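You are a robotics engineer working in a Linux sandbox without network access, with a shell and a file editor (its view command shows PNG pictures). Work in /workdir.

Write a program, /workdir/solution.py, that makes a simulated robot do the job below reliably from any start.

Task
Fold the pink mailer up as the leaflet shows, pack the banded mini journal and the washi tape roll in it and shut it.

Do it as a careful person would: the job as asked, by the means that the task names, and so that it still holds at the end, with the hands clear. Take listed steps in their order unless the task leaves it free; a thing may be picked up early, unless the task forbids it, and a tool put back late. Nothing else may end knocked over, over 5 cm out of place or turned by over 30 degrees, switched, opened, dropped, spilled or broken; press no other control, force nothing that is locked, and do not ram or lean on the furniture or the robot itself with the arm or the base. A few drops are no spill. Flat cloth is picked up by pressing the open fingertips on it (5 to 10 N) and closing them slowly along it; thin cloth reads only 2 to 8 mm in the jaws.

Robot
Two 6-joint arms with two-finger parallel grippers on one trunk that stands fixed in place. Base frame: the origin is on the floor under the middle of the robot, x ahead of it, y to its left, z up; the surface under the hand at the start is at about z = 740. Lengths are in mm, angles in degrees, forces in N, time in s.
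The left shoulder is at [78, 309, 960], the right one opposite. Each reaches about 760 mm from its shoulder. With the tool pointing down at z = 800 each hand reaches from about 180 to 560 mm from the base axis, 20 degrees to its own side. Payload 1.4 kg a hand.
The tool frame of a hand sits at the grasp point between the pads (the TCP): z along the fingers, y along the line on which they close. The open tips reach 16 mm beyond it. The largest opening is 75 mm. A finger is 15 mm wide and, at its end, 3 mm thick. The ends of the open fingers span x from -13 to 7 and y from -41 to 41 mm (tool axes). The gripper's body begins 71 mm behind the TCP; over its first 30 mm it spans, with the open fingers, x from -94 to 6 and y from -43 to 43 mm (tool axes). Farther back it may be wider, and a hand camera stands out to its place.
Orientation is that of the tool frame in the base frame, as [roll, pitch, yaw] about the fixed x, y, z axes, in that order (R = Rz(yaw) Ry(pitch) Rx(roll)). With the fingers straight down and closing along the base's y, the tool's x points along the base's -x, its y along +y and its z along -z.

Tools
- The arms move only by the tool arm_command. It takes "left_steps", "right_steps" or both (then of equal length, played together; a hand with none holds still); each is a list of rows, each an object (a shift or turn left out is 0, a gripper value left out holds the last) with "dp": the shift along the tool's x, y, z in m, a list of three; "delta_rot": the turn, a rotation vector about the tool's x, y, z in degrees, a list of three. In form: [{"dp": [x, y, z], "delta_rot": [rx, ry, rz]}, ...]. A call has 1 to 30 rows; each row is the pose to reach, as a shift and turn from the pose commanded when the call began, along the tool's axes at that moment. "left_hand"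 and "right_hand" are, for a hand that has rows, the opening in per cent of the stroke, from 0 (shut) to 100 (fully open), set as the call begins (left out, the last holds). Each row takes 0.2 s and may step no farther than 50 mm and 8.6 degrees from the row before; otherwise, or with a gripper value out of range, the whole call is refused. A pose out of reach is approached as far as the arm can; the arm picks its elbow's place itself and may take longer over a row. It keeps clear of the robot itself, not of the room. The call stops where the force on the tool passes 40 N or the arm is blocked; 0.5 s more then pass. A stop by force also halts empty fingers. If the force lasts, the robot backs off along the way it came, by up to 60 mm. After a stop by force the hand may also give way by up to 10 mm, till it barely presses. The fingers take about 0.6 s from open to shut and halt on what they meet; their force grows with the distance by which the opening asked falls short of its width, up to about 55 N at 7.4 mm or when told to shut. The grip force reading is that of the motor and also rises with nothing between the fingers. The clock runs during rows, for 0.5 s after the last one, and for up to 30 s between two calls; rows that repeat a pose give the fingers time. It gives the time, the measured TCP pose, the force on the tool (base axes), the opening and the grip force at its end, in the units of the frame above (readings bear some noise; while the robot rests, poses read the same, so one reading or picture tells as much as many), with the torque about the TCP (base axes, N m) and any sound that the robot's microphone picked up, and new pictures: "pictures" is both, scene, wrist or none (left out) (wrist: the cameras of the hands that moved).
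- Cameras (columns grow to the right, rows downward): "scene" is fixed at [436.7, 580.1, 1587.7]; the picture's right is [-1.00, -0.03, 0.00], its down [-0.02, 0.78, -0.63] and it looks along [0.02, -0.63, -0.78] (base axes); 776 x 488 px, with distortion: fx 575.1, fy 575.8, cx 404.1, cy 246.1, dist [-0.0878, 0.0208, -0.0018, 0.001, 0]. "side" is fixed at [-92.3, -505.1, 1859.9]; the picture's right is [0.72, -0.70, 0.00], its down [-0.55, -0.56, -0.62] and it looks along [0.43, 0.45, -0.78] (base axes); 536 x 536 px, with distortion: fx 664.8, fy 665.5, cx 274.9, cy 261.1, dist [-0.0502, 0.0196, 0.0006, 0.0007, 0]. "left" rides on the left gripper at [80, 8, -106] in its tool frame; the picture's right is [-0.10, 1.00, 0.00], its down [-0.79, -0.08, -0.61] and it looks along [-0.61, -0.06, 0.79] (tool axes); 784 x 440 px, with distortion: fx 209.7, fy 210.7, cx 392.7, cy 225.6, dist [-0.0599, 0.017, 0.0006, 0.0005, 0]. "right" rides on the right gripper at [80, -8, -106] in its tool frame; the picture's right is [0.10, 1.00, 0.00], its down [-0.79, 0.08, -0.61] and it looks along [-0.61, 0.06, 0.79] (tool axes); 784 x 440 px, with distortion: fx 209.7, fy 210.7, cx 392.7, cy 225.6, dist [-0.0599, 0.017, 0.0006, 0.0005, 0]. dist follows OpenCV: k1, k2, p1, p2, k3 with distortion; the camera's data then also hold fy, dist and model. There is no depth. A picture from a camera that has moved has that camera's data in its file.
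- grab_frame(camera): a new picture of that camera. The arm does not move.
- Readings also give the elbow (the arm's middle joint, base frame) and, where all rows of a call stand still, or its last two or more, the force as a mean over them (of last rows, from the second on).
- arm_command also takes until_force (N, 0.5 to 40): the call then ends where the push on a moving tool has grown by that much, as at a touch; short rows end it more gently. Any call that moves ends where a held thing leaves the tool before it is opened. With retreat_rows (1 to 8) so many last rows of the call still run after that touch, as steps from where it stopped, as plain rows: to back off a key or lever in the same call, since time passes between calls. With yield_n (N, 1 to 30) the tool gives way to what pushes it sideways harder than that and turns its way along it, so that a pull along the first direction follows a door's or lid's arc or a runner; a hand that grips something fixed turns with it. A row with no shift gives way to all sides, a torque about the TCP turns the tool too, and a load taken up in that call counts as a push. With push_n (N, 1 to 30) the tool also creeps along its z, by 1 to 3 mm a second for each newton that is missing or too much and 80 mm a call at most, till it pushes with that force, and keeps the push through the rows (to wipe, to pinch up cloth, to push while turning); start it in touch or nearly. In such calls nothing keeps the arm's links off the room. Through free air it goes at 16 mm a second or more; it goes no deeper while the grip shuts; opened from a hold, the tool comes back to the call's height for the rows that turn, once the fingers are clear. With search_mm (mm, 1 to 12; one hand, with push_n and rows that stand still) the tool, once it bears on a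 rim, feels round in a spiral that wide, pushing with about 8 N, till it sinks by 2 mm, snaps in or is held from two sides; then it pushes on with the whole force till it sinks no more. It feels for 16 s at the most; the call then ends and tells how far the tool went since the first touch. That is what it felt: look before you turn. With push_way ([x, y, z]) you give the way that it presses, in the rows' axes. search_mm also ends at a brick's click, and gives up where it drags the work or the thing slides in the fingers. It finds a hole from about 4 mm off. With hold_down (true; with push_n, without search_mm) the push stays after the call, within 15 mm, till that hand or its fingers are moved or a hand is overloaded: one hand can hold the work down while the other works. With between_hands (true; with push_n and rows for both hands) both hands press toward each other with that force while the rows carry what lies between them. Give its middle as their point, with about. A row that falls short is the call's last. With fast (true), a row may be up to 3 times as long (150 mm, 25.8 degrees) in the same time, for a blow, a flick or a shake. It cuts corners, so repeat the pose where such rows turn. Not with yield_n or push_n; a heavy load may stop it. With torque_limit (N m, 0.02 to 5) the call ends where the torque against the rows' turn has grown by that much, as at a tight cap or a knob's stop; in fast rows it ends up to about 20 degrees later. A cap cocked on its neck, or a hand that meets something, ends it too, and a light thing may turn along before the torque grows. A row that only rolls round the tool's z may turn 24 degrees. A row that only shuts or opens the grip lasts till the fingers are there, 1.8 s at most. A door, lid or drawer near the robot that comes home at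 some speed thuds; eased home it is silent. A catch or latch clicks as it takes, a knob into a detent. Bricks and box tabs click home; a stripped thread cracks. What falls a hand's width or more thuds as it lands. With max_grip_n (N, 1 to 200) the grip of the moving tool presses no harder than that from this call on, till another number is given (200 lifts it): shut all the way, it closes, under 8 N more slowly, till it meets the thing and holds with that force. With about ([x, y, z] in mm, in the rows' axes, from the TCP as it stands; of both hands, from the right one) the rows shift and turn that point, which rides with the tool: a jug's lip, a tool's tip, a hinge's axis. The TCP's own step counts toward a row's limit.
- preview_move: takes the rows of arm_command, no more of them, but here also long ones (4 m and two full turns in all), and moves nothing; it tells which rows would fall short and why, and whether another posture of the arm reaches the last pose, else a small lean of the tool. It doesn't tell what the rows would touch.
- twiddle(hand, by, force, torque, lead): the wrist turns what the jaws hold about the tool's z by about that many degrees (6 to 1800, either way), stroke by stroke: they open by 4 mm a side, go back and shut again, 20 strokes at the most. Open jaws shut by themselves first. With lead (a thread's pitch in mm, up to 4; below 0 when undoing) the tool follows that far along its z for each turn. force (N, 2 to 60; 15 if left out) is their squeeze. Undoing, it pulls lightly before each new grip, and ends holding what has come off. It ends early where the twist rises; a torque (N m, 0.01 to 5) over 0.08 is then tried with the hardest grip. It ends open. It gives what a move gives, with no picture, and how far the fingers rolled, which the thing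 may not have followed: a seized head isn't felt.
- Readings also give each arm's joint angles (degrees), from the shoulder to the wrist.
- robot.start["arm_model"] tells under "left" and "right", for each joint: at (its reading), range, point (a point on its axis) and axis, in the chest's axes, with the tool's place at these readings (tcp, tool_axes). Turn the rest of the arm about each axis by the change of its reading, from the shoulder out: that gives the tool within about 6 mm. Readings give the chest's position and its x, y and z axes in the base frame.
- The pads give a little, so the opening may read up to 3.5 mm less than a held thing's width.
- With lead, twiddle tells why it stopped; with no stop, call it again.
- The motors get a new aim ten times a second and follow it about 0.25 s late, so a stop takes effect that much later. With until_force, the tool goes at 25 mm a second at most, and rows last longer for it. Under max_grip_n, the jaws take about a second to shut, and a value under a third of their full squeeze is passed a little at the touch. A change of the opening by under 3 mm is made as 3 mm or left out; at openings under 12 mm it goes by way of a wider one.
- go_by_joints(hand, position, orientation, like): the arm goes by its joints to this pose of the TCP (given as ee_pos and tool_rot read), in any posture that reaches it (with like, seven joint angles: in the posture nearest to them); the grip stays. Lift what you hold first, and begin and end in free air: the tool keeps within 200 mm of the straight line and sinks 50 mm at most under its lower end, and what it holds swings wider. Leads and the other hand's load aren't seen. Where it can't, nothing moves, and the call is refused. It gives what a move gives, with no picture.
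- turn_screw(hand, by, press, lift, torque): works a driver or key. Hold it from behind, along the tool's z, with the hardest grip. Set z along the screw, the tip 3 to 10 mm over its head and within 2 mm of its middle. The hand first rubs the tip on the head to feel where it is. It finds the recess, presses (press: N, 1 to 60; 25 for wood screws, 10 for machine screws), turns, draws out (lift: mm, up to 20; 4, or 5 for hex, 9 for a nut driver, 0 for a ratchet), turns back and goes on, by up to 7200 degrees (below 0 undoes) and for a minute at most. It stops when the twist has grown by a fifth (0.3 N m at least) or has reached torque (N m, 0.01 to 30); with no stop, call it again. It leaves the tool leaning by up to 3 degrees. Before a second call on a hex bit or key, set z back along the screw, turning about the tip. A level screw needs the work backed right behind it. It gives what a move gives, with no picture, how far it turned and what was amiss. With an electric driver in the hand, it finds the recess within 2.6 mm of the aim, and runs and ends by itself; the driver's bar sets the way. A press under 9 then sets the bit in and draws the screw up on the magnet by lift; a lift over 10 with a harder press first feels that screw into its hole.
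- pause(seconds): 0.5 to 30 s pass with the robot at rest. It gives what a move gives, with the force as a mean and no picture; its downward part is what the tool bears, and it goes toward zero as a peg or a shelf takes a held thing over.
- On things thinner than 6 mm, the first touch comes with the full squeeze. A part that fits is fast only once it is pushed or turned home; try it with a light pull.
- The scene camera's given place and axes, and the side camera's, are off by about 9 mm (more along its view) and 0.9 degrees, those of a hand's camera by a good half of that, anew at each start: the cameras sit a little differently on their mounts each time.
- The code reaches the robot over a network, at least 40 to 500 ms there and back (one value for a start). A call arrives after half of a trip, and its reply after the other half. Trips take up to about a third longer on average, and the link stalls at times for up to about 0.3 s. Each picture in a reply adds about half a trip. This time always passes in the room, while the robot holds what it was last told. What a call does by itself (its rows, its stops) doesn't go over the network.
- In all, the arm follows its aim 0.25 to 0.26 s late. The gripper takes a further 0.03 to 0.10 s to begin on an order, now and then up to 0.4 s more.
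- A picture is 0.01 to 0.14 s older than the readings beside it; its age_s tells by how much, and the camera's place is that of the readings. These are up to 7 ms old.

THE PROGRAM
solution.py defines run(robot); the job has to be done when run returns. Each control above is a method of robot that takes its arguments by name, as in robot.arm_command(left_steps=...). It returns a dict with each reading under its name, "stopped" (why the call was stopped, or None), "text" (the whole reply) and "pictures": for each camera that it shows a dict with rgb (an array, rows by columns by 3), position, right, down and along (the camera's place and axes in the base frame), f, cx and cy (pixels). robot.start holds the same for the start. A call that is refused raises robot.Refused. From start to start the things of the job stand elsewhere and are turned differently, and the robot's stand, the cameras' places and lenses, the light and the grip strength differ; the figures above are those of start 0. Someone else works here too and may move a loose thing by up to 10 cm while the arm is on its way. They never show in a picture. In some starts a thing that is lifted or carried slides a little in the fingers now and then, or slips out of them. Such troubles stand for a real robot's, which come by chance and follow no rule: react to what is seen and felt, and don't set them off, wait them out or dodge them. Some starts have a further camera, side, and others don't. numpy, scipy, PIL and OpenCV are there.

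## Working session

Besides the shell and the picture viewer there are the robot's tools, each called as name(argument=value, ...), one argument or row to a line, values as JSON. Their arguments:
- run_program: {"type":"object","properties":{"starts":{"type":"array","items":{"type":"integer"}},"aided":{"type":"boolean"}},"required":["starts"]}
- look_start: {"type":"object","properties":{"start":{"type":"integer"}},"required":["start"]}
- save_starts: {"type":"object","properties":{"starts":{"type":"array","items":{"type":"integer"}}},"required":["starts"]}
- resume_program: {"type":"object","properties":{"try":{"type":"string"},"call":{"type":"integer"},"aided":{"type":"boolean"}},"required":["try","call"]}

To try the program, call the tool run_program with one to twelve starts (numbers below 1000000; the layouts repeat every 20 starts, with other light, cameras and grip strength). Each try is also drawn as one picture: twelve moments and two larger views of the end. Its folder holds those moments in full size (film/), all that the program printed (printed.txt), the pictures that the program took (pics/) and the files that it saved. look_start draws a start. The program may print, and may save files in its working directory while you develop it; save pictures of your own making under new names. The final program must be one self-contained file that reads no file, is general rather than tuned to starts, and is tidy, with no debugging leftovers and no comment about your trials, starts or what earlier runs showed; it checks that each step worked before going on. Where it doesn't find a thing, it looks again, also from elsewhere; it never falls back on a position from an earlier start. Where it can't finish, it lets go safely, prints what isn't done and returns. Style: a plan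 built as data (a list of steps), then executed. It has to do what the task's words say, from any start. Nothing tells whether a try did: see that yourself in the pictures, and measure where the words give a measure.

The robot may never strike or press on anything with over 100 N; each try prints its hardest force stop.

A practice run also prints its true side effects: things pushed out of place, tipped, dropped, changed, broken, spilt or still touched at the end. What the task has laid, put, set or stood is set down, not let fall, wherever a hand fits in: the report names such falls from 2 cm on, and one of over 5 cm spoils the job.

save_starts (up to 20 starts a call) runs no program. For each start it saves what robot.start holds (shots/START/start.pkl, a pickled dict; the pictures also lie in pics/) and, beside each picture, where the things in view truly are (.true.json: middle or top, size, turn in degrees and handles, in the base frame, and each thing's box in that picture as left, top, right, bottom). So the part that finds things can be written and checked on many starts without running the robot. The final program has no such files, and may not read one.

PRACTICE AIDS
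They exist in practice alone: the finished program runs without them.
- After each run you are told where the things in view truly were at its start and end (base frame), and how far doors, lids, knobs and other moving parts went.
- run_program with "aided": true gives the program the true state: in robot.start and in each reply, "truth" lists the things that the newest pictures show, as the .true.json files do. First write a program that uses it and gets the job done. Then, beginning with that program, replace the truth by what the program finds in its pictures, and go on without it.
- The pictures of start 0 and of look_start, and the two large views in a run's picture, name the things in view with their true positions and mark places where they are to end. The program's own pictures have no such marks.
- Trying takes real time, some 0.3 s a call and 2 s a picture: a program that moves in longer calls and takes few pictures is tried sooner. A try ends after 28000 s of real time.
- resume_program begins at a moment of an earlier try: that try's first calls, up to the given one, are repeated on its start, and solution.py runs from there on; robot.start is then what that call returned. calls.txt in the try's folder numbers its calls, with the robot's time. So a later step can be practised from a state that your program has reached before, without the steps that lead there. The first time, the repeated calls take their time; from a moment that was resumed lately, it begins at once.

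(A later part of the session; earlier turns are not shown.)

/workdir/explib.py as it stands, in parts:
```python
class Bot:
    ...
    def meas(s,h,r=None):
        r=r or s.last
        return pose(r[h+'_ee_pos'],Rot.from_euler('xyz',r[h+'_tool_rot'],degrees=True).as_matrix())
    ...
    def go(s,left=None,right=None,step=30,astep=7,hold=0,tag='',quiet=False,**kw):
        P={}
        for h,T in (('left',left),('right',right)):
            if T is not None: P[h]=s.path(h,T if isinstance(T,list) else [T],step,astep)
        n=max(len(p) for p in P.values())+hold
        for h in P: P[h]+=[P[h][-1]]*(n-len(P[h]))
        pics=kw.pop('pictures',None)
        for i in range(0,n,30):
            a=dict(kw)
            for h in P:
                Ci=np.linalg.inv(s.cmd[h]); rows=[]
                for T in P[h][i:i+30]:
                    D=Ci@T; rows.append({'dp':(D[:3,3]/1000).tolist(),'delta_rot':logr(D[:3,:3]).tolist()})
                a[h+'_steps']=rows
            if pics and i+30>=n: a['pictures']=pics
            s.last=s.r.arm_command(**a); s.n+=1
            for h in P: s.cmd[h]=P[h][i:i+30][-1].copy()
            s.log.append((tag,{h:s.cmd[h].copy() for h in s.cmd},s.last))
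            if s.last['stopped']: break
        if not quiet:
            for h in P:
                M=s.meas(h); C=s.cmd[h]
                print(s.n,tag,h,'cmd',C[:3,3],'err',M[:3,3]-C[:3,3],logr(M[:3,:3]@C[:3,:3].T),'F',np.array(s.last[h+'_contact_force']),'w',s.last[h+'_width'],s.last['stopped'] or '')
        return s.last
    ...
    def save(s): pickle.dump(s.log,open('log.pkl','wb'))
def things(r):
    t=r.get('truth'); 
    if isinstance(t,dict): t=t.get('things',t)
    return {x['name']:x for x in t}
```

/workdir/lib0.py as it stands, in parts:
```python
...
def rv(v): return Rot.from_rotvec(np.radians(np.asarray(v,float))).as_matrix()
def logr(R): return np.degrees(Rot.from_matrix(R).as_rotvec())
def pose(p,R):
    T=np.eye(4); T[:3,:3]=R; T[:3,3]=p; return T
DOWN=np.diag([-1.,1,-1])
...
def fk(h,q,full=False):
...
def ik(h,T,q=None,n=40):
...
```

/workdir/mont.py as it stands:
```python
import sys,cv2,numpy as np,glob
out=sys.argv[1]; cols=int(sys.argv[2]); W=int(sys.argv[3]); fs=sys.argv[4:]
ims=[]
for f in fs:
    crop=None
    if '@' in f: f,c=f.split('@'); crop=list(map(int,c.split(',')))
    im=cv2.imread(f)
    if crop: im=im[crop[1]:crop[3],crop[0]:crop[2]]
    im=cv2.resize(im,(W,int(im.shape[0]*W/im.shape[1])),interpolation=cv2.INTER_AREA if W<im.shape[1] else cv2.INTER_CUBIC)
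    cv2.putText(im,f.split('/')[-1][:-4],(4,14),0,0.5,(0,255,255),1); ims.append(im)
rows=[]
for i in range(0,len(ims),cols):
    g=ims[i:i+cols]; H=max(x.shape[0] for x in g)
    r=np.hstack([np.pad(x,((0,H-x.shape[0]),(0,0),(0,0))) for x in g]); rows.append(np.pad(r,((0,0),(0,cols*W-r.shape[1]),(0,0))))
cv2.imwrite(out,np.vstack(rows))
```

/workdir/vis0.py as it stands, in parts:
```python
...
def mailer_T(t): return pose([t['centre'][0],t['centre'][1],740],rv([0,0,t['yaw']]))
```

```bash
cd /workdir
cat >> explib.py <<'E'
OFF0={'left':np.array([-1.11,1.81,-2.35,3.59,-.2,-.48]),'right':np.array([-.45,.94,-.58,1.54,.99,-.12])}
SAG0={'left':np.array([0,2.,-6]),'right':np.array([0,1.,0])}
def ori(yaw=0,lean=(0,0)):
    """tool rotation in the mailer frame. yaw 0: camera toward -Y. lean: (degrees, azimuth toward which the wrist leans)"""
    a=np.radians(lean[1]); return rv(lean[0]*np.array([-np.sin(a),np.cos(a),0]))@rv([0,0,yaw+90])@DOWN
def tip(p,R,y=0,x=2.5,z=16): return pose(np.asarray(p,float)-R@[x,y,z],R)
class XB(Bot):
    def __init__(s,robot,M=None,cmd='down'):
        Bot.__init__(s,robot,cmd); s.M=M if M is not None else mailer_T(things(robot.start)['pink mailer']); s.bias={h:-SAG0[h] for h in SAG0}; s.aim={}
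    def to_cmd(s,h,T):
        q,e,a=ik(h,s.M@T,s.q(h)); 
        if e>1 or a>1: print('UNREACH',h,T[:3,3],q,e,a)
        C=fk(h,q-OFF0[h]); C[:3,3]+=s.bias[h]; return C
    def true(s,h): return np.linalg.inv(s.M)@fk(h,s.q(h)+OFF0[h])
    def mv(s,left=None,right=None,tag='',fix=0,**kw):
        A={h:(T if isinstance(T,list) else [T]) for h,T in (('left',left),('right',right)) if T is not None}
        pics=kw.pop('pictures',None); quiet=kw.pop('quiet',False)
        for k in range(fix+1):
            s.go(**{h:[s.to_cmd(h,T) for T in (A[h] if k==0 else A[h][-1:])] for h in A},quiet=True,tag=tag,pictures=pics if k==fix else None,**kw)
            if k<fix:
                for h in A: s.bias[h]=s.bias[h]+s.M[:3,:3]@(A[h][-1]-s.true(h))[:3,3]*0.8
        for h in A:
            s.aim[h]=A[h][-1]; E=s.true(h)-A[h][-1]
            if not quiet: print(s.n,tag,h[0],'err',(E@[2.5,0,16,1])[:3],'F',s.M[:3,:3].T@s.last[h+'_contact_force'],'w',s.last[h+'_width'],s.last['stopped'] or '',s.last.get('sound',''))
        if pics: s.show(s.last)
        return s.last
    def show(s,r):
        t=things(r); o=[]
        for n,x in sorted(t.items()):
            if 'now' in x and abs(x['now'])>=1: o.append(''.join(w[0] for w in n.split()[2:])+('g' if 'wing' in n else '')+'=%d'%x['now'])
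        if 'pink mailer' in t:
            m=t['pink mailer']; D=np.linalg.inv(s.M)@mailer_T(m); o.append('box %s yaw %.0f z %.0f tilt %s'%(D[:2,3],logr(D[:3,:3])[2],m['centre'][2],m['tilt']))
        print('     ',' '.join(o))
E
cat > e3.py <<'E'
def run(robot):
    b=XB(robot)
    Rh=ori(90,(25,10))
    b.mv(right=tip([55,10,60],Rh),right_hand=0,fix=1)
    for z in (10,3,0,-4,-8): b.mv(right=tip([55,10,z],Rh),tag='hold%d'%z)
    Rl=ori(-90,(30,-90))
    y=39*np.sign((Rl@[0,-1,0])[2]); print('y',y)
    b.mv(left=tip([-40,-125,60],Rl,y),fix=1)
    b.mv(left=tip([-40,-120,12],Rl,y),fix=1,pictures='both')
    for z in (4,0,-3): b.mv(left=tip([-40,-120,z],Rl,y),tag='z%d'%z)
    for Y in (-112,-107,-102,-95,-85): b.mv(left=tip([-40,Y,-3],Rl,y),tag='Y%d'%Y,pictures='wrist',step=4)
    b.mv(left=tip([-40,-85,15],Rl,y),pictures='both',step=4)
    b.save()
E
cat lib0.py vis0.py explib.py e3.py > solution.py; python3 - <<'E'
exec(open('/workdir/lib0.py').read());exec(open('/workdir/vis0.py').read());exec(open('/workdir/explib.py').read())
M=mailer_T({'centre':[390,70],'yaw':-108.0})
print(ik('right',M@tip([55,10,0],ori(90,(25,10)))))
print(ik('left',M@tip([-40,-120,0],ori(-90,(30,-90)),39)), ori(-90,(30,-90)))
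E
```

```text
(array([ 40.5,  44.3,  97.2,  19.2,  73.7, -28.7]), np.float64(0.0035135854708335744), np.float64(0.0021140868297257775))
(array([ 59.4,  25.9, 162.9, -32.2, 109.3, -52.7]), np.float64(0.0011272969889385442), np.float64(0.0007003816345836363)) [[-1.   0.  -0. ]
 [-0.   0.9  0.5]
 [ 0.   0.5 -0.9]]
```

run_program(
  starts=[0],
  aided=true,
)

```text
start 0: the program ran to its end; ended at 30 s after 20 calls; force stops 0; side effects: mailer is still touched; picture: runs/005_start0/film.png
truly, at the start (base frame, mm): pink mailer middle [390.0, 70.0, 741.0], turned -108.0 degrees; banded mini journal middle [508.0, -229.0, 752.0], turned -5.0 degrees; pink mailer inside top [394.0, 69.0, 743.0], turned -108.0 degrees; washi tape roll middle [495.0, -323.0, 752.0], turned 171.0 degrees; order board middle [503.0, -269.0, 742.0], turned -9.0 degrees; pink mailer right inner wall middle [333.0, -102.0, 741.0], turned to -0.0 degrees (shut 90.0, open 0.0); pink mailer right wall top middle [343.0, -72.0, 741.0], turned to -0.0 degrees (shut 90.0, open 0.0); pink mailer right back ear middle [431.0, -57.0, 741.0], turned to 0.0 degrees (shut 90.0, open 0.0); pink mailer right outer wall middle [353.0, -42.0, 741.0], turned to -0.0 degrees (shut 90.0, open 0.0); pink mailer right lid wing middle [511.0, -73.0, 741.0], turned to 0.0 degrees (shut 90.0, open 0.0); pink mailer right front ear middle [281.0, -7.0, 741.0], turned to -0.0 degrees (shut 90.0, open 0.0); pink mailer left front ear middle [349.0, 197.0, 741.0], turned to -0.0 degrees (shut 90.0, open 0.0); pink mailer back wall middle [467.0, 45.0, 741.0], turned to -0.0 degrees (shut 90.0, open 0.0); pink mailer left inner wall middle [447.0, 242.0, 741.0], turned to -0.0 degrees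 (shut 90.0, open 0.0); pink mailer lid middle [542.0, 20.0, 741.0], turned to -0.0 degrees (shut 90.0, open 0.0); pink mailer left wall top middle [437.0, 212.0, 741.0], turned to -0.0 degrees (shut 90.0, open 0.0)
truly, at the end (base frame, mm): pink mailer middle [391.0, 70.0, 741.0], turned -108.0 degrees; banded mini journal middle [508.0, -229.0, 752.0], turned -5.0 degrees; pink mailer inside top [394.0, 69.0, 743.0], turned -108.0 degrees; washi tape roll middle [495.0, -323.0, 752.0], turned 171.0 degrees; pink mailer front wall middle [315.0, 96.0, 742.0], turned to 0.0 degrees (shut 90.0, open 0.0); pink mailer right outer wall middle [353.0, -41.0, 742.0], turned to 0.0 degrees (shut 90.0, open 0.0); pink mailer left front ear middle [350.0, 197.0, 742.0], turned to 0.0 degrees (shut 90.0, open 0.0); pink mailer right back ear middle [432.0, -57.0, 742.0], turned to 0.0 degrees (shut 90.0, open 0.0); pink mailer back wall middle [467.0, 45.0, 742.0], turned to 0.0 degrees (shut 90.0, open 0.0); pink mailer right wall top middle [343.0, -72.0, 742.0], turned to -0.0 degrees (shut 90.0, open 0.0); pink mailer right front ear middle [282.0, -7.0, 742.0], turned to 0.0 degrees (shut 90.0, open 0.0); pink mailer left outer wall middle [428.0, 182.0, 742.0], turned to 0.0 degrees (shut 90.0, open 0.0); pink mailer right inner wall middle [333.0, -102.0, 742.0], turned to -0.0 degrees (shut 90.0, open 0.0); pink mailer left wall top middle [438.0, 212.0, 742.0], turned to -0.0 degrees (shut 90.0, open 0.0); pink mailer right lid wing middle [511.0, -73.0, 742.0], turned to 0.0 degrees (shut 90.0, open 0.0); pink mailer lid middle [542.0, 20.0, 742.0], turned to -0.0 degrees (shut 90.0, open 0.0)
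truly, parts that move: pink mailer right inner wall turns from 90 (shut) to 0 (open) degrees: -0 at the start, -0 to -0 on the way, -0 at the end; pink mailer right wall top turns from 90 (shut) to 0 (open) degrees: -0 at the start, -0 to -0 on the way, -0 at the end; pink mailer right back ear turns from 90 (shut) to 0 (open) degrees: 0 at the start, 0 to 0 on the way, 0 at the end; pink mailer right outer wall turns from 90 (shut) to 0 (open) degrees: -0 at the start, -0 to -0 on the way, 0 at the end; pink mailer right lid wing turns from 90 (shut) to 0 (open) degrees: 0 at the start, 0 to 0 on the way, 0 at the end; pink mailer right front ear turns from 90 (shut) to 0 (open) degrees: -0 at the start, -0 to -0 on the way, 0 at the end; pink mailer left front ear turns from 90 (shut) to 0 (open) degrees: -0 at the start, -0 to -0 on the way, 0 at the end; pink mailer back wall turns from 90 (shut) to 0 (open) degrees: -0 at the start, -0 to -0 on the way, 0 at the end
2  r err [-1.   1.1  2.3] F [ 1.  -0.5  0.8] w 0.0  
3 hold10 r err [-2.3  2.3  1.1] F [-0.9  0.9  1.8] w 0.0  
4 hold3 r err [-1.4  1.8  0.5] F [ 0.3 -0.3  0.3] w 0.0  
5 hold0 r err [-2.3  2.4  2.7] F [-0.1  0.4  1.5] w 0.0  
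6 hold-4 r err [-2.8  1.7  6. ] F [ 0.9 -0.1  4.3] w 0.0  
7 hold-8 r err [-3.7  0.9 10.2] F [ 1.5 -1.8  5.4] w 0.0  
y -39.0
9  l err [-1.4 -2.  -1.4] F [-0.9  0.4  1.4] w 75.1  
11  l err [-0.2 -0.6 -1.2] F [ 1.9  3.3 -1.8] w 75.1  
      box [ 0. -0.] yaw -0 z 741 tilt 0
12 z4 l err [-0.5 -0.2 -0.7] F [-0.4 -0.9  1.2] w 75.1  
13 z0 l err [-0.2  0.3  2.4] F [ 0.3 -3.1  4.5] w 74.8  
14 z-3 l err [0.  0.3 5.2] F [ 0.  -3.3 10.5] w 74.8  
15 Y-112 l err [-1.1 -7.3  4.3] F [ 1.3 -9.1 15. ] w 75.1  
      box [ 0. -0.] yaw -0 z 741 tilt 0
16 Y-107 l err [ -1.5 -12.    3.5] F [  1.  -10.3  17.4] w 75.1  
      box [ 0. -0.] yaw -0 z 741 tilt 0
17 Y-102 l err [ -1.7 -16.    2.7] F [  0.1 -13.5  22.3] w 75.1  
      box [ 0. -0.] yaw -0 z 741 tilt 0
18 Y-95 l err [ -2.2 -22.4   1.8] F [  2.2 -14.1  25.3] w 75.1  
      box [ 0. -0.] yaw -0 z 741 tilt 0
19 Y-85 l err [ -2.6 -30.8   0.6] F [  3.4 -16.4  26.9] w 75.1  
      box [ 0. -0.] yaw -0 z 741 tilt 0
20  l err [  0.3 -13.1  -9. ] F [ 1.4 -0.1  0.8] w 75.1  
      box [-0.3  1. ] yaw -0 z 741 tilt 0
```

```bash
cd /workdir; P=runs/005_start0/pics; ls $P | grep png | tr '\n' ' '; python3 mont.py v/m.png 2 700 $(ls $P/*_left.png | tail -2 | sed 's/$/@250,120,550,290/')  $(ls $P/*_right.png $P/*_left.png $P/*_scene.png| sort | tail -2)
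```

```text
000_left.png 000_right.png 000_scene.png 000_side.png 013_left.png 013_scene.png 017_left.png 018_left.png 020_left.png 021_left.png 022_left.png 023_left.png 023_scene.png 
```

View /workdir/v/m.png

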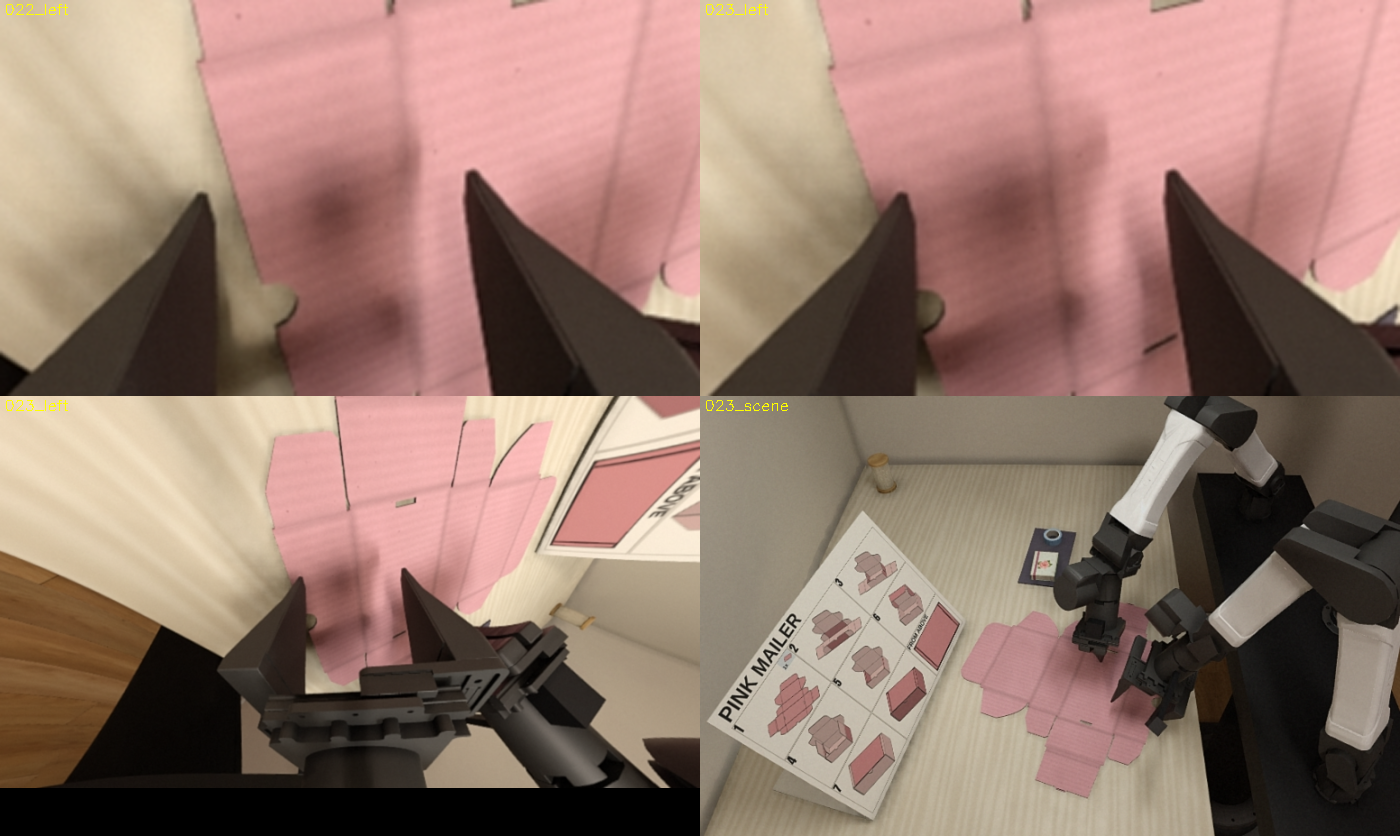

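```bash
cd /workdir; cat > a3.py <<'E'
exec(open('lib0.py').read())
np.set_printoptions(precision=2)
log=pickle.load(open('runs/005_start0/log.pkl','rb'))
for i in (11,13,15,17,18):
    tag,cmd,r=log[i]; h='left'; q=np.delete(r[h+'_joint angles'],2); qc=ik(h,cmd[h],q)[0]; T,J,_=fk(h,q,True)
    tau=J[:3].T@np.array(r[h+'_contact_force'])*180/np.pi/1000+J[3:].T@np.array(r[h+'_torque'])
    print(tag,'dq',q-qc,'tau',tau,'k',tau/np.radians(q-qc))
E
python3 a3.py
cat > e4.py <<'E'
def run(robot):
    b=XB(robot)
    Rh=ori(90,(25,30))
    b.mv(right=tip([70,20,60],Rh),right_hand=0,fix=1,quiet=True)
    b.mv(right=[tip([70,20,10],Rh),tip([70,20,-14],Rh)],tag='hold')
    Rl=ori(-90,(5,-90)); y=-39
    b.mv(left=tip([-40,-125,60],Rl,y),quiet=True)
    b.mv(left=tip([-40,-116,12],Rl,y),fix=1)
    b.mv(left=tip([-40,-116,-1],Rl,y),tag='down')
    for Y,z in ((-108,-1),(-100,-1),(-95,0),(-95,6),(-95,14),(-92,22)): b.mv(left=tip([-40,Y,z],Rl,y),tag='Y%d z%d'%(Y,z),pictures='wrist',step=4)
    b.save()
E
cat lib0.py vis0.py explib.py e4.py > solution.py
```

```text
z4 dq [-0.32  1.2   0.33 -0.94  0.46 -0.54] tau [-0.06 -0.07  0.27  0.18  0.08 -0.  ] k [  9.85  -3.22  46.77 -10.84  10.11   0.14]
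z-3 dq [-0.22 -0.35  0.19  0.54  0.56 -0.64] tau [ 0.29 -2.   -0.55 -0.03  0.29 -0.07] k [ -74.41  330.32 -169.39   -3.17   29.96    5.94]
Y-107 dq [ 0.8  -1.18  0.85  3.07  0.84  0.07] tau [ 1.08 -2.62  0.76  0.89  0.2   0.13] k [ 77.79 127.13  50.93  16.68  13.4   99.84]
Y-95 dq [ 1.29 -1.8   0.79  6.24  0.42  0.76] tau [ 1.72 -3.96  0.78  1.4   0.13  0.18] k [ 76.45 126.02  56.55  12.86  17.45  13.59]
Y-85 dq [ 1.38 -2.4   0.79  8.76 -0.43  1.07] tau [ 2.25 -4.09  1.22  1.89 -0.16  0.31] k [93.18 97.73 88.64 12.36 21.26 16.6 ]
```

run_program(
  starts=[0],
  aided=true,
)

```text
start 0: the program ran to its end; ended at 22 s after 13 calls; force stops 0; side effects: mailer is still touched; picture: runs/006_start0/film.png
truly, at the start (base frame, mm): pink mailer middle [390.0, 70.0, 741.0], turned -108.0 degrees; banded mini journal middle [508.0, -229.0, 752.0], turned -5.0 degrees; pink mailer inside top [394.0, 69.0, 743.0], turned -108.0 degrees; washi tape roll middle [495.0, -323.0, 752.0], turned 171.0 degrees; order board middle [503.0, -269.0, 742.0], turned -9.0 degrees; pink mailer right inner wall middle [333.0, -102.0, 741.0], turned to -0.0 degrees (shut 90.0, open 0.0); pink mailer right wall top middle [343.0, -72.0, 741.0], turned to -0.0 degrees (shut 90.0, open 0.0); pink mailer right back ear middle [431.0, -57.0, 741.0], turned to 0.0 degrees (shut 90.0, open 0.0); pink mailer right outer wall middle [353.0, -42.0, 741.0], turned to -0.0 degrees (shut 90.0, open 0.0); pink mailer right lid wing middle [511.0, -73.0, 741.0], turned to 0.0 degrees (shut 90.0, open 0.0); pink mailer right front ear middle [281.0, -7.0, 741.0], turned to -0.0 degrees (shut 90.0, open 0.0); pink mailer left front ear middle [349.0, 197.0, 741.0],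 turned to -0.0 degrees (shut 90.0, open 0.0); pink mailer back wall middle [467.0, 45.0, 741.0], turned to -0.0 degrees (shut 90.0, open 0.0); pink mailer left inner wall middle [447.0, 242.0, 741.0], turned to -0.0 degrees (shut 90.0, open 0.0); pink mailer lid middle [542.0, 20.0, 741.0], turned to -0.0 degrees (shut 90.0, open 0.0); pink mailer left wall top middle [437.0, 212.0, 741.0], turned to -0.0 degrees (shut 90.0, open 0.0)
truly, at the end (base frame, mm): pink mailer middle [392.0, 71.0, 741.0], turned -110.0 degrees; banded mini journal middle [508.0, -229.0, 752.0], turned -5.0 degrees; pink mailer inside top [396.0, 69.0, 743.0], turned -110.0 degrees; washi tape roll middle [495.0, -323.0, 752.0], turned 171.0 degrees; pink mailer front wall middle [317.0, 97.0, 742.0], turned to 0.9 degrees (shut 90.0, open 0.0); pink mailer right outer wall middle [353.0, -40.0, 742.0], turned to 0.0 degrees (shut 90.0, open 0.0); pink mailer right back ear middle [431.0, -57.0, 742.0], turned to 0.0 degrees (shut 90.0, open 0.0); pink mailer left front ear middle [354.0, 198.0, 742.0], turned to -0.0 degrees (shut 90.0, open 0.0); pink mailer right wall top middle [342.0, -71.0, 742.0], turned to -0.0 degrees (shut 90.0, open 0.0); pink mailer back wall middle [469.0, 44.0, 741.0], turned to 0.0 degrees (shut 90.0, open 0.0); pink mailer left outer wall middle [432.0, 181.0, 742.0], turned to -0.0 degrees (shut 90.0, open 0.0); pink mailer right front ear middle [282.0, -4.0, 742.0], turned to 0.0 degrees (shut 90.0, open 0.0); pink mailer right inner wall middle [332.0, -100.0, 742.0], turned to -0.0 degrees (shut 90.0, open 0.0); pink mailer left wall top middle [443.0, 212.0, 742.0], turned to -0.0 degrees (shut 90.0, open 0.0); pink mailer right lid wing middle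 [510.0, -75.0, 742.0], turned to 0.0 degrees (shut 90.0, open 0.0); pink mailer lid middle [543.0, 17.0, 742.0], turned to -0.0 degrees (shut 90.0, open 0.0)
truly, parts that move: pink mailer right inner wall turns from 90 (shut) to 0 (open) degrees: -0 at the start, -0 to -0 on the way, -0 at the end; pink mailer right wall top turns from 90 (shut) to 0 (open) degrees: -0 at the start, -0 to -0 on the way, -0 at the end; pink mailer right back ear turns from 90 (shut) to 0 (open) degrees: 0 at the start, 0 to 0 on the way, 0 at the end; pink mailer right outer wall turns from 90 (shut) to 0 (open) degrees: -0 at the start, -0 to 0.1 on the way, 0 at the end; pink mailer right lid wing turns from 90 (shut) to 0 (open) degrees: 0 at the start, 0 to 0 on the way, 0 at the end; pink mailer right front ear turns from 90 (shut) to 0 (open) degrees: -0 at the start, -0 to -0 on the way, 0 at the end; pink mailer left front ear turns from 90 (shut) to 0 (open) degrees: -0 at the start, -0 to -0 on the way, -0 at the end; pink mailer back wall turns from 90 (shut) to 0 (open) degrees: -0 at the start, -0 to -0 on the way, 0 at the end
3 hold r err [-3.8  1.8 14.8] F [ 3.7 -1.3  5.8] w 0.0  
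6  l err [-1.5 -2.1 -0.3] F [-0.1 -1.3  0.4] w 75.1  
7 down l err [-0.8 -0.4  1.1] F [0.3 0.3 4.3] w 75.1  
8 Y-108 z-1 l err [-1.  -8.5 -0.1] F [ 1.5 -3.5  3.7] w 75.1  
      box [ 0. -0.] yaw -0 z 741 tilt 0
9 Y-100 z-1 l err [ -2.7 -11.7  -1.1] F [ 1.1 -3.5  2.5] w 75.1  
      box [ 0. -0.] yaw -0 z 741 tilt 0
10 Y-95 z0 l err [ -4.  -15.3  -1.4] F [-0.3 -3.5  1.5] w 75.1  
      box [-0.3  1. ] yaw -1 z 741 tilt 0
11 Y-95 z6 l err [ -4.1 -14.6  -6.2] F [-0.1 -1.5 -0.4] w 75.1  
      box [-0.6  1.9] yaw -1 z 741 tilt 0
12 Y-95 z14 l err [-0.6 -5.9 -4.9] F [ 0.   0.5 -1. ] w 75.1  
      box [-1.6  1.6] yaw -2 z 741 tilt 0
13 Y-92 z22 l err [ 0.3 -1.7 -5.5] F [ 0.8  0.5 -0.7] w 75.1  
      box [-1.6  1.6] yaw -2 z 741 tilt 0
```

```bash
cd /workdir
python3 - <<'E'
s=open('explib.py').read()
s=s.replace("def to_cmd(s,h,T):","def to_cmd(s,h,T):\n        F=None\n        if isinstance(T,tuple): T,F=T[:2]; at=(T@[2.5,s.ty.get(h,0),16,1])[:3]")
s=s.replace("C=fk(h,q-OFF0[h]);","""if F is not None:
            _T,J,_p=fk(h,q,True); Fb=s.M[:3,:3]@F; r=(s.M@np.r_[at,1])[:3]-_T[:3,3]
            q=q+np.degrees((J[:3].T@Fb*180/np.pi+J[3:].T@np.cross(r,Fb))/1000/np.array([80,80,80,10,10,10]))
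        C=fk(h,q-OFF0[h]);""")
s=s.replace("s.aim={}","s.aim={}; s.ty={}")
s=s.replace("s.aim[h]=A[h][-1]; E=s.true(h)-A[h][-1]","s.aim[h]=A[h][-1][0] if isinstance(A[h][-1],tuple) else A[h][-1]; E=s.true(h)-s.aim[h]")
s=s.replace("(E@[2.5,0,16,1])[:3]","(E@[2.5,s.ty.get(h,0),16,1])[:3]")
open('explib.py','w').write(s)
E
cat > e4.py <<'E'
def run(robot):
    b=XB(robot)
    Rh=ori(90,(20,60))
    b.mv(right=tip([0,35,60],Rh),right_hand=0,fix=1,quiet=True)
    b.mv(right=[tip([0,35,10],Rh),(tip([0,35,3],Rh),[0,0,-14])],tag='hold')
    Rl=ori(-90,(8,-90)); y=-39; b.ty['left']=y
    b.mv(left=tip([-25,-125,60],Rl,y),quiet=True)
    b.mv(left=tip([-25,-115,12],Rl,y),fix=1)
    b.mv(left=(tip([-25,-115,0],Rl,y),[0,0,-2]),tag='down')
    for Y,z,F in ((-110,0,[0,4,-2]),(-110,0,[0,8,-1]),(-110,0,[0,8,2]),(-110,5,[0,7,2]),(-108,12,[0,5,2]),(-104,22,[0,2,2])): b.mv(left=(tip([-25,Y,z],Rl,y),F),tag='Y%d z%d %s'%(Y,z,F),pictures='wrist',step=4)
    b.save()
E
cat lib0.py vis0.py explib.py e4.py > solution.py
```

```text
(no output)
```

run_program(
  starts=[0],
  aided=true,
)

```text
start 0: the program ran to its end; ended at 28 s after 13 calls; force stops 1, the hardest at 40 N; side effects: mailer is still touched; picture: runs/007_start0/film.png
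truly, at the start (base frame, mm): pink mailer middle [390.0, 70.0, 741.0], turned -108.0 degrees; banded mini journal middle [508.0, -229.0, 752.0], turned -5.0 degrees; pink mailer inside top [394.0, 69.0, 743.0], turned -108.0 degrees; washi tape roll middle [495.0, -323.0, 752.0], turned 171.0 degrees; order board middle [503.0, -269.0, 742.0], turned -9.0 degrees; pink mailer right inner wall middle [333.0, -102.0, 741.0], turned to -0.0 degrees (shut 90.0, open 0.0); pink mailer right wall top middle [343.0, -72.0, 741.0], turned to -0.0 degrees (shut 90.0, open 0.0); pink mailer right back ear middle [431.0, -57.0, 741.0], turned to 0.0 degrees (shut 90.0, open 0.0); pink mailer right outer wall middle [353.0, -42.0, 741.0], turned to -0.0 degrees (shut 90.0, open 0.0); pink mailer right lid wing middle [511.0, -73.0, 741.0], turned to 0.0 degrees (shut 90.0, open 0.0); pink mailer right front ear middle [281.0, -7.0, 741.0], turned to -0.0 degrees (shut 90.0, open 0.0); pink mailer left front ear middle [349.0, 197.0, 741.0], turned to -0.0 degrees (shut 90.0, open 0.0); pink mailer back wall middle [467.0, 45.0, 741.0], turned to -0.0 degrees (shut 90.0, open 0.0); pink mailer left inner wall middle [447.0, 242.0, 741.0], turned to -0.0 degrees (shut 90.0, open 0.0); pink mailer lid middle [542.0, 20.0, 741.0], turned to -0.0 degrees (shut 90.0, open 0.0); pink mailer left wall top middle [437.0, 212.0, 741.0], turned to -0.0 degrees (shut 90.0, open 0.0)
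truly, at the end (base frame, mm): pink mailer middle [405.0, 64.0, 741.0], turned -110.0 degrees; banded mini journal middle [508.0, -229.0, 752.0], turned -5.0 degrees; pink mailer inside top [408.0, 62.0, 743.0], turned -110.0 degrees; washi tape roll middle [495.0, -323.0, 752.0], turned 171.0 degrees; pink mailer front wall middle [329.0, 91.0, 742.0], turned to 0.0 degrees (shut 90.0, open 0.0); pink mailer back wall middle [480.0, 36.0, 741.0], turned to -0.0 degrees (shut 90.0, open 0.0); pink mailer left front ear middle [367.0, 192.0, 742.0], turned to 0.0 degrees (shut 90.0, open 0.0); pink mailer right outer wall middle [364.0, -47.0, 741.0], turned to -0.0 degrees (shut 90.0, open 0.0); pink mailer right back ear middle [442.0, -64.0, 742.0], turned to 0.0 degrees (shut 90.0, open 0.0); pink mailer left outer wall middle [445.0, 174.0, 742.0], turned to 0.0 degrees (shut 90.0, open 0.0); pink mailer left back ear middle [516.0, 137.0, 742.0], turned to 0.0 degrees (shut 90.0, open 0.0); pink mailer right front ear middle [294.0, -10.0, 742.0], turned to 0.0 degrees (shut 90.0, open 0.0); pink mailer right wall top middle [353.0, -77.0, 741.0], turned to 0.0 degrees (shut 90.0, open 0.0); pink mailer lid middle [555.0, 9.0, 742.0], turned to 0.0 degrees (shut 90.0, open 0.0); pink mailer left wall top middle [456.0, 204.0, 742.0], turned to 0.0 degrees (shut 90.0, open 0.0); pink mailer right lid wing middle [521.0, -83.0, 742.0], turned to 0.0 degrees (shut 90.0, open 0.0)
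truly, parts that move: pink mailer right inner wall turns from 90 (shut) to 0 (open) degrees: -0 at the start, -0 to -0 on the way, -0 at the end; pink mailer right wall top turns from 90 (shut) to 0 (open) degrees: -0 at the start, -0 to -0 on the way, 0 at the end; pink mailer right back ear turns from 90 (shut) to 0 (open) degrees: 0 at the start, 0 to 0 on the way, 0 at the end; pink mailer right outer wall turns from 90 (shut) to 0 (open) degrees: -0 at the start, -0 to -0 on the way, -0 at the end; pink mailer right lid wing turns from 90 (shut) to 0 (open) degrees: 0 at the start, 0 to 0 on the way, 0 at the end; pink mailer right front ear turns from 90 (shut) to 0 (open) degrees: -0 at the start, -0 to -0 on the way, 0 at the end; pink mailer left front ear turns from 90 (shut) to 0 (open) degrees: -0 at the start, -0 to -0 on the way, 0 at the end; pink mailer back wall turns from 90 (shut) to 0 (open) degrees: -0 at the start, -0 to -0 on the way, -0 at the end
UNREACH right [ 0.3 39.8 75.5] [ 40.3  84.2   4.6  88.   70.  -31.4] 18.01074981268532 2.5335241492634157
UNREACH right [ 0.3 39.8 75.5] [ 40.3  73.3  27.   77.8  70.  -31.3] 6.815015385507467 4.96954347031134
UNREACH right [ 0.3 39.8 25.5] [ 40.3  80.2  23.9  74.6  70.  -31.4] 11.324327711394622 1.8030604190219326
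UNREACH right [ 0.3 39.8 18.5] [ 40.3  81.2  23.4  74.1  70.  -31.4] 10.586000665863907 1.809895877029018
3 hold r err [ 8.6 -2.7 -4.2] F [-2.4  1.1 12.1] w 0.0  
6  l err [-2.6 -2.3  0.3] F [-0.3 -0.9  0.1] w 75.1  
7 down l err [-1.8 -1.   0.9] F [-0.7 -1.4  1.7] w 75.1 stopped in row 1 (left hand): the force on the tool passed its limit at 40 N (the readings are from after the stop); the commanded pose is now the measured one 
8 Y-110 z0 [0, 4, -2] l err [ 7.4 30.1  5.4] F [-0.2 -1.6  0.8] w 75.1  
      box [ 1.1 16.1] yaw -2 z 741 tilt 0
9 Y-110 z0 [0, 8, -1] l err [ 9.8 54.1 11.5] F [-0.3 -2.6 -1.2] w 74.8  
      box [ 1.1 16.1] yaw -2 z 741 tilt 0
10 Y-110 z0 [0, 8, 2] l err [ 9.2 56.3 14.1] F [ 0.2 -1.4 -1.4] w 74.8  
      box [ 1.1 16.1] yaw -2 z 741 tilt 0
11 Y-110 z5 [0, 7, 2] l err [ 9.5 56.8 15.5] F [ 0.9  0.8 -2.5] w 74.8  
      box [ 1.1 16.1] yaw -2 z 741 tilt 0
12 Y-108 z12 [0, 5, 2] l err [ 6.2 45.4 14.2] F [ 1.3 -0.   1.1] w 75.1  
      box [ 1.1 16.1] yaw -2 z 741 tilt 0
13 Y-104 z22 [0, 2, 2] l err [ 1.7 21.2  7.5] F [ 1.  -0.1 -0.9] w 75.1  
      box [ 1.1 16.1] yaw -2 z 741 tilt 0
```

```bash
cd /workdir
python3 - <<'E'
s=open('explib.py').read()
s=s.replace("            if s.last['stopped']: break","            if s.last['stopped']:\n                for h in P: s.cmd[h]=s.meas(h)\n                break")
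open('explib.py','w').write(s)
E
cat > e4.py <<'E'
def run(robot):
    b=XB(robot)
    Rh=ori(80,(25,-5))
    b.mv(right=tip([20,30,60],Rh),right_hand=0,fix=1,quiet=True)
    b.mv(right=tip([20,30,10],Rh),quiet=True)
    b.mv(right=[tip([20,30,0],Rh),(tip([20,30,3],Rh),[0,0,-14])],tag='hold',step=2.5)
    Rl=ori(-90,(8,-90)); y=-39; b.ty['left']=y
    b.mv(left=tip([-25,-125,60],Rl,y),quiet=True)
    b.mv(left=tip([-25,-115,12],Rl,y),fix=1)
    b.mv(left=(tip([-25,-115,0],Rl,y),[0,0,-2]),tag='down',step=2.5)
    for Y,z,F in ((-110,0,[0,3,-2]),(-110,0,[0,6,-1]),(-110,0,[0,6,2]),(-110,5,[0,5,2]),(-108,12,[0,4,2]),(-104,22,[0,2,2])): b.mv(left=(tip([-25,Y,z],Rl,y),F),tag='Y%d z%d %s'%(Y,z,F),pictures='wrist',step=3)
    b.save()
E
cat lib0.py vis0.py explib.py e4.py > solution.py
```

```text
(no output)
```

run_program(
  starts=[0],
  aided=true,
)

```text
start 0: the program ran to its end; ended at 31 s after 15 calls; force stops 0; side effects: mailer is still touched; picture: runs/008_start0/film.png
truly, at the start (base frame, mm): pink mailer middle [390.0, 70.0, 741.0], turned -108.0 degrees; banded mini journal middle [508.0, -229.0, 752.0], turned -5.0 degrees; pink mailer inside top [394.0, 69.0, 743.0], turned -108.0 degrees; washi tape roll middle [495.0, -323.0, 752.0], turned 171.0 degrees; order board middle [503.0, -269.0, 742.0], turned -9.0 degrees; pink mailer right inner wall middle [333.0, -102.0, 741.0], turned to -0.0 degrees (shut 90.0, open 0.0); pink mailer right wall top middle [343.0, -72.0, 741.0], turned to -0.0 degrees (shut 90.0, open 0.0); pink mailer right back ear middle [431.0, -57.0, 741.0], turned to 0.0 degrees (shut 90.0, open 0.0); pink mailer right outer wall middle [353.0, -42.0, 741.0], turned to -0.0 degrees (shut 90.0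, open 0.0); pink mailer right lid wing middle [511.0, -73.0, 741.0], turned to 0.0 degrees (shut 90.0, open 0.0); pink mailer right front ear middle [281.0, -7.0, 741.0], turned to -0.0 degrees (shut 90.0, open 0.0); pink mailer left front ear middle [349.0, 197.0, 741.0], turned to -0.0 degrees (shut 90.0, open 0.0); pink mailer back wall middle [467.0, 45.0, 741.0], turned to -0.0 degrees (shut 90.0, open 0.0); pink mailer left inner wall middle [447.0, 242.0, 741.0], turned to -0.0 degrees (shut 90.0, open 0.0); pink mailer lid middle [542.0, 20.0, 741.0], turned to -0.0 degrees (shut 90.0, open 0.0); pink mailer left wall top middle [437.0, 212.0, 741.0], turned to -0.0 degrees (shut 90.0, open 0.0)
truly, at the end (base frame, mm): pink mailer middle [390.0, 70.0, 741.0], turned -108.0 degrees; banded mini journal middle [508.0, -229.0, 752.0], turned -5.0 degrees; pink mailer inside top [394.0, 69.0, 743.0], turned -108.0 degrees; washi tape roll middle [495.0, -323.0, 752.0], turned 171.0 degrees; pink mailer back wall middle [467.0, 45.0, 741.0], turned to 0.0 degrees (shut 90.0, open 0.0); pink mailer right back ear middle [431.0, -57.0, 741.0], turned to 0.0 degrees (shut 90.0, open 0.0); pink mailer right outer wall middle [353.0, -42.0, 741.0], turned to 0.0 degrees (shut 90.0, open 0.0); pink mailer front wall middle [314.0, 95.0, 742.0], turned to -0.0 degrees (shut 90.0, open 0.0); pink mailer left front ear middle [349.0, 197.0, 742.0], turned to -0.0 degrees (shut 90.0, open 0.0); pink mailer lid middle [542.0, 20.0, 742.0], turned to -0.0 degrees (shut 90.0, open 0.0); pink mailer right wall top middle [343.0, -72.0, 742.0], turned to -0.0 degrees (shut 90.0, open 0.0); pink mailer left back ear middle [499.0, 147.0, 742.0], turned to 0.0 degrees (shut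 90.0, open 0.0); pink mailer right front ear middle [281.0, -7.0, 742.0], turned to 0.0 degrees (shut 90.0, open 0.0); pink mailer left outer wall middle [427.0, 181.0, 742.0], turned to 0.0 degrees (shut 90.0, open 0.0); pink mailer right lid wing middle [511.0, -73.0, 741.0], turned to 0.0 degrees (shut 90.0, open 0.0); pink mailer right inner wall middle [333.0, -102.0, 742.0], turned to -0.0 degrees (shut 90.0, open 0.0)
truly, parts that move: pink mailer right inner wall turns from 90 (shut) to 0 (open) degrees: -0 at the start, -0 to -0 on the way, -0 at the end; pink mailer right wall top turns from 90 (shut) to 0 (open) degrees: -0 at the start, -0 to -0 on the way, -0 at the end; pink mailer right back ear turns from 90 (shut) to 0 (open) degrees: 0 at the start, 0 to 0 on the way, 0 at the end; pink mailer right outer wall turns from 90 (shut) to 0 (open) degrees: -0 at the start, -0 to -0 on the way, 0 at the end; pink mailer right lid wing turns from 90 (shut) to 0 (open) degrees: 0 at the start, 0 to 0 on the way, 0 at the end; pink mailer right front ear turns from 90 (shut) to 0 (open) degrees: -0 at the start, -0 to -0 on the way, 0 at the end; pink mailer left front ear turns from 90 (shut) to 0 (open) degrees: -0 at the start, -0 to -0 on the way, -0 at the end; pink mailer back wall turns from 90 (shut) to 0 (open) degrees: -0 at the start, -0 to -0 on the way, 0 at the end
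5 hold r err [ 0.5  0.5 -3.6] F [ 0.2 -0.6 13.1] w 0.0  
8  l err [ -3.7 -11.7  50.6] F [-0.3 -1.3  0. ] w 75.1  
9 down l err [ -3.7 -11.7  62.6] F [-1.3 -1.4  0. ] w 75.1  
10 Y-110 z0 [0, 3, -2] l err [ -3.7 -16.7  62.6] F [-1.   0.1  0.8] w 75.1  
      box [ 0. -0.] yaw -0 z 741 tilt 0
11 Y-110 z0 [0, 6, -1] l err [ -3.7 -16.7  62.6] F [-0.3  0.5  0.6] w 75.1  
      box [ 0. -0.] yaw -0 z 741 tilt 0
12 Y-110 z0 [0, 6, 2] l err [ -4.  -13.5  64.4] F [ 0.7 -0.3 -0.8] w 75.1  
      box [ 0. -0.] yaw -0 z 741 tilt 0
13 Y-110 z5 [0, 5, 2] l err [ -5.5 -18.3  64.2] F [-0.7  0.4 -0.5] w 75.1  
      box [ 0. -0.] yaw -0 z 741 tilt 0
14 Y-108 z12 [0, 4, 2] l err [ -7.8 -28.2  63.3] F [ 2.   1.5 -0.8] w 75.1  
      box [ 0. -0.] yaw -0 z 741 tilt 0
15 Y-104 z22 [0, 2, 2] l err [-11.1 -43.5  62. ] F [ 0.6 -0.3  0.3] w 75.1  
      box [ 0. -0.] yaw -0 z 741 tilt 0
```

```bash
cd /workdir; python3 -c "
import pickle
log=pickle.load(open('runs/008_start0/log.pkl','rb'))
for i in (5,6,9): print(log[i][2]['text'][:1200].replace('\n',' | '),'\n')
"; python3 mont.py v/m.png 2 700 runs/008_start0/film/11*.png $(ls runs/008_start0/pics/*left.png | tail -1)
```

```text
time: 17.9 | left_ee_pos: [311.3, 116.0, 826.0] | left_tool_rot: [169.7, 0.3, 71.7] | left_contact_force: [-2.1, 2.8, 0.6] | left_torque: [-0.03, 0.01, 0.02] | left_width: 75.1 | left_finger_force: 0.0 | left_joint angles: [45.8, 14.8, 0.0, 126.1, 29.9, 94.4, -62.8] | left_elbow: [120.9, 236.9, 1214.9] | right_ee_pos: [410.3, 45.8, 761.7] | right_tool_rot: [177.4, 27.3, -117.9] | right_contact_force: [0.3, 0.8, 13.3] | right_torque: [-0.08, 0.06, -0.04] | right_width: 0.0 | right_finger_force: 39.7 | right_joint angles: [42.3, 48.4, 0.0, 88.7, 17.8, 78.6, -17.9] | right_elbow: [220.9, -154.1, 1135.1] | left joints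 allow a turn about the tool's z of: [50.0, 0.0] | chest position: [-0.1, -0.1, 959.8] | chest axes: [[1.0, 0.0, 0.0002], [0.0, 1.0, 0.0], [-0.0002, 0.0, 1.0]] 

time: 19.0 | left_ee_pos: [311.1, 115.7, 824.6] | left_tool_rot: [169.8, 0.3, 71.7] | left_contact_force: [0.3, 0.7, 0.4] | left_torque: [-0.02, 0.03, 0.01] | left_width: 75.1 | left_finger_force: 0.1 | left_joint angles: [45.8, 15.1, 0.0, 126.1, 29.6, 94.4, -62.8] | left_elbow: [122.1, 236.1, 1215.2] | left hand out of reach, approached as far as the arm can: row 1 (row 1: the arm would meet the other arm; short by 23.0 mm and 0.0 degrees) | right_ee_pos: [410.4, 45.8, 761.8] | right_tool_rot: [177.4, 27.3, -117.9] | right_contact_force: [-0.2, 0.0, 12.8] | right_torque: [-0.01, 0.04, 0.02] | right_width: 0.0 | right_finger_force: 39.9 | right_joint angles: [42.3, 48.4, 0.0, 88.7, 17.8, 78.6, -17.9] | right_elbow: [220.9, -154.1, 1135.1] | left joints allow a turn about the tool's z of: [50.0, 0.0] | chest position: [-0.1, -0.1, 959.8] | chest axes: [[1.0, 0.0, 0.0002], [0.0, 1.0, 0.0], [-0.0002, 0.0, 1.0]] 

time: 22.5 | left_ee_pos: [311.2, 115.6, 824.6] | left_tool_rot: [169.8, 0.3, 71.7] | left_contact_force: [0.4, 0.9, 0.8] | left_torque: [0.03, 0.05, -0.01] | left_width: 75.1 | left_finger_force: 0.0 | left_joint angles: [45.8, 15.1, 0.0, 126.1, 29.6, 94.4, -62.8] | left_elbow: [122.1, 236.1, 1215.2] | left hand out of reach, approached as far as the arm can: row 1 (row 1: the arm would meet the other arm; short by 3.0 mm and 1.0 degrees) | right_ee_pos: [410.4, 45.8, 761.8] | right_tool_rot: [177.4, 27.3, -117.9] | right_contact_force: [-0.6, 0.5, 13.4] | right_torque: [-0.1, 0.02, -0.03] | right_width: 0.0 | right_finger_force: 39.8 | right_joint angles: [42.3, 48.4, 0.0, 88.7, 17.8, 78.6, -17.9] | right_elbow: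 [220.9, -154.1, 1135.1] | left joints allow a turn about the tool's z of: [50.0, 0.0] | chest position: [-0.1, -0.1, 959.8] | chest axes: [[1.0, 0.0, 0.0002], [0.0, 1.0, 0.0], [-0.0002, 0.0, 1.0]] 
```

View /workdir/v/m.png

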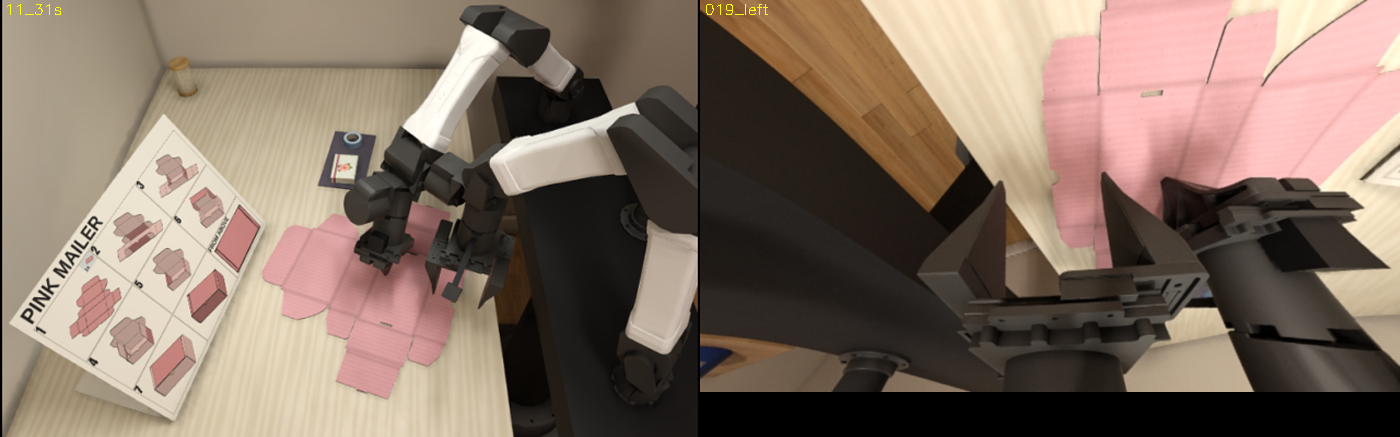

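```bash
cd /workdir
python3 - <<'E'
s=open('explib.py').read()
s=s.replace("            if s.last['stopped']:\n","            for l in s.last['text'].split('\\n'):\n                if 'reach' in l or 'sound' in l or 'heard' in l: print('  !!',tag,l)\n            if s.last['stopped']:\n")
open('explib.py','w').write(s)
E
cat > e4.py <<'E'
def run(robot):
    b=XB(robot)
    Rh=ori(80,(30,-5))
    b.mv(right=tip([20,30,60],Rh),right_hand=0,fix=1,quiet=True)
    b.mv(right=tip([20,30,10],Rh),quiet=True)
    b.mv(right=[tip([20,30,0],Rh),(tip([20,30,3],Rh),[0,0,-14])],tag='hold',step=2.5)
    Rl=rv([8,0,0])@ori(-90,(25,180)); y=-39; b.ty['left']=y
    t=lambda p: tip(p,Rl,y,x=6)
    b.mv(left=t([-25,-125,60]),quiet=True)
    b.mv(left=t([-25,-115,12]),fix=1)
    b.mv(left=(t([-25,-115,0]),[0,0,-2]),tag='down',step=2.5)
    for Y,z,F in ((-110,0,[0,3,-2]),(-110,0,[0,6,-1]),(-110,0,[0,6,2]),(-110,5,[0,5,2]),(-108,12,[0,4,2]),(-104,22,[0,2,2])): b.mv(left=(t([-25,Y,z]),F),tag='Y%d z%d %s'%(Y,z,F),pictures='wrist',step=3)
    b.save()
E
cat lib0.py vis0.py explib.py e4.py > solution.py
```

```text
(no output)
```

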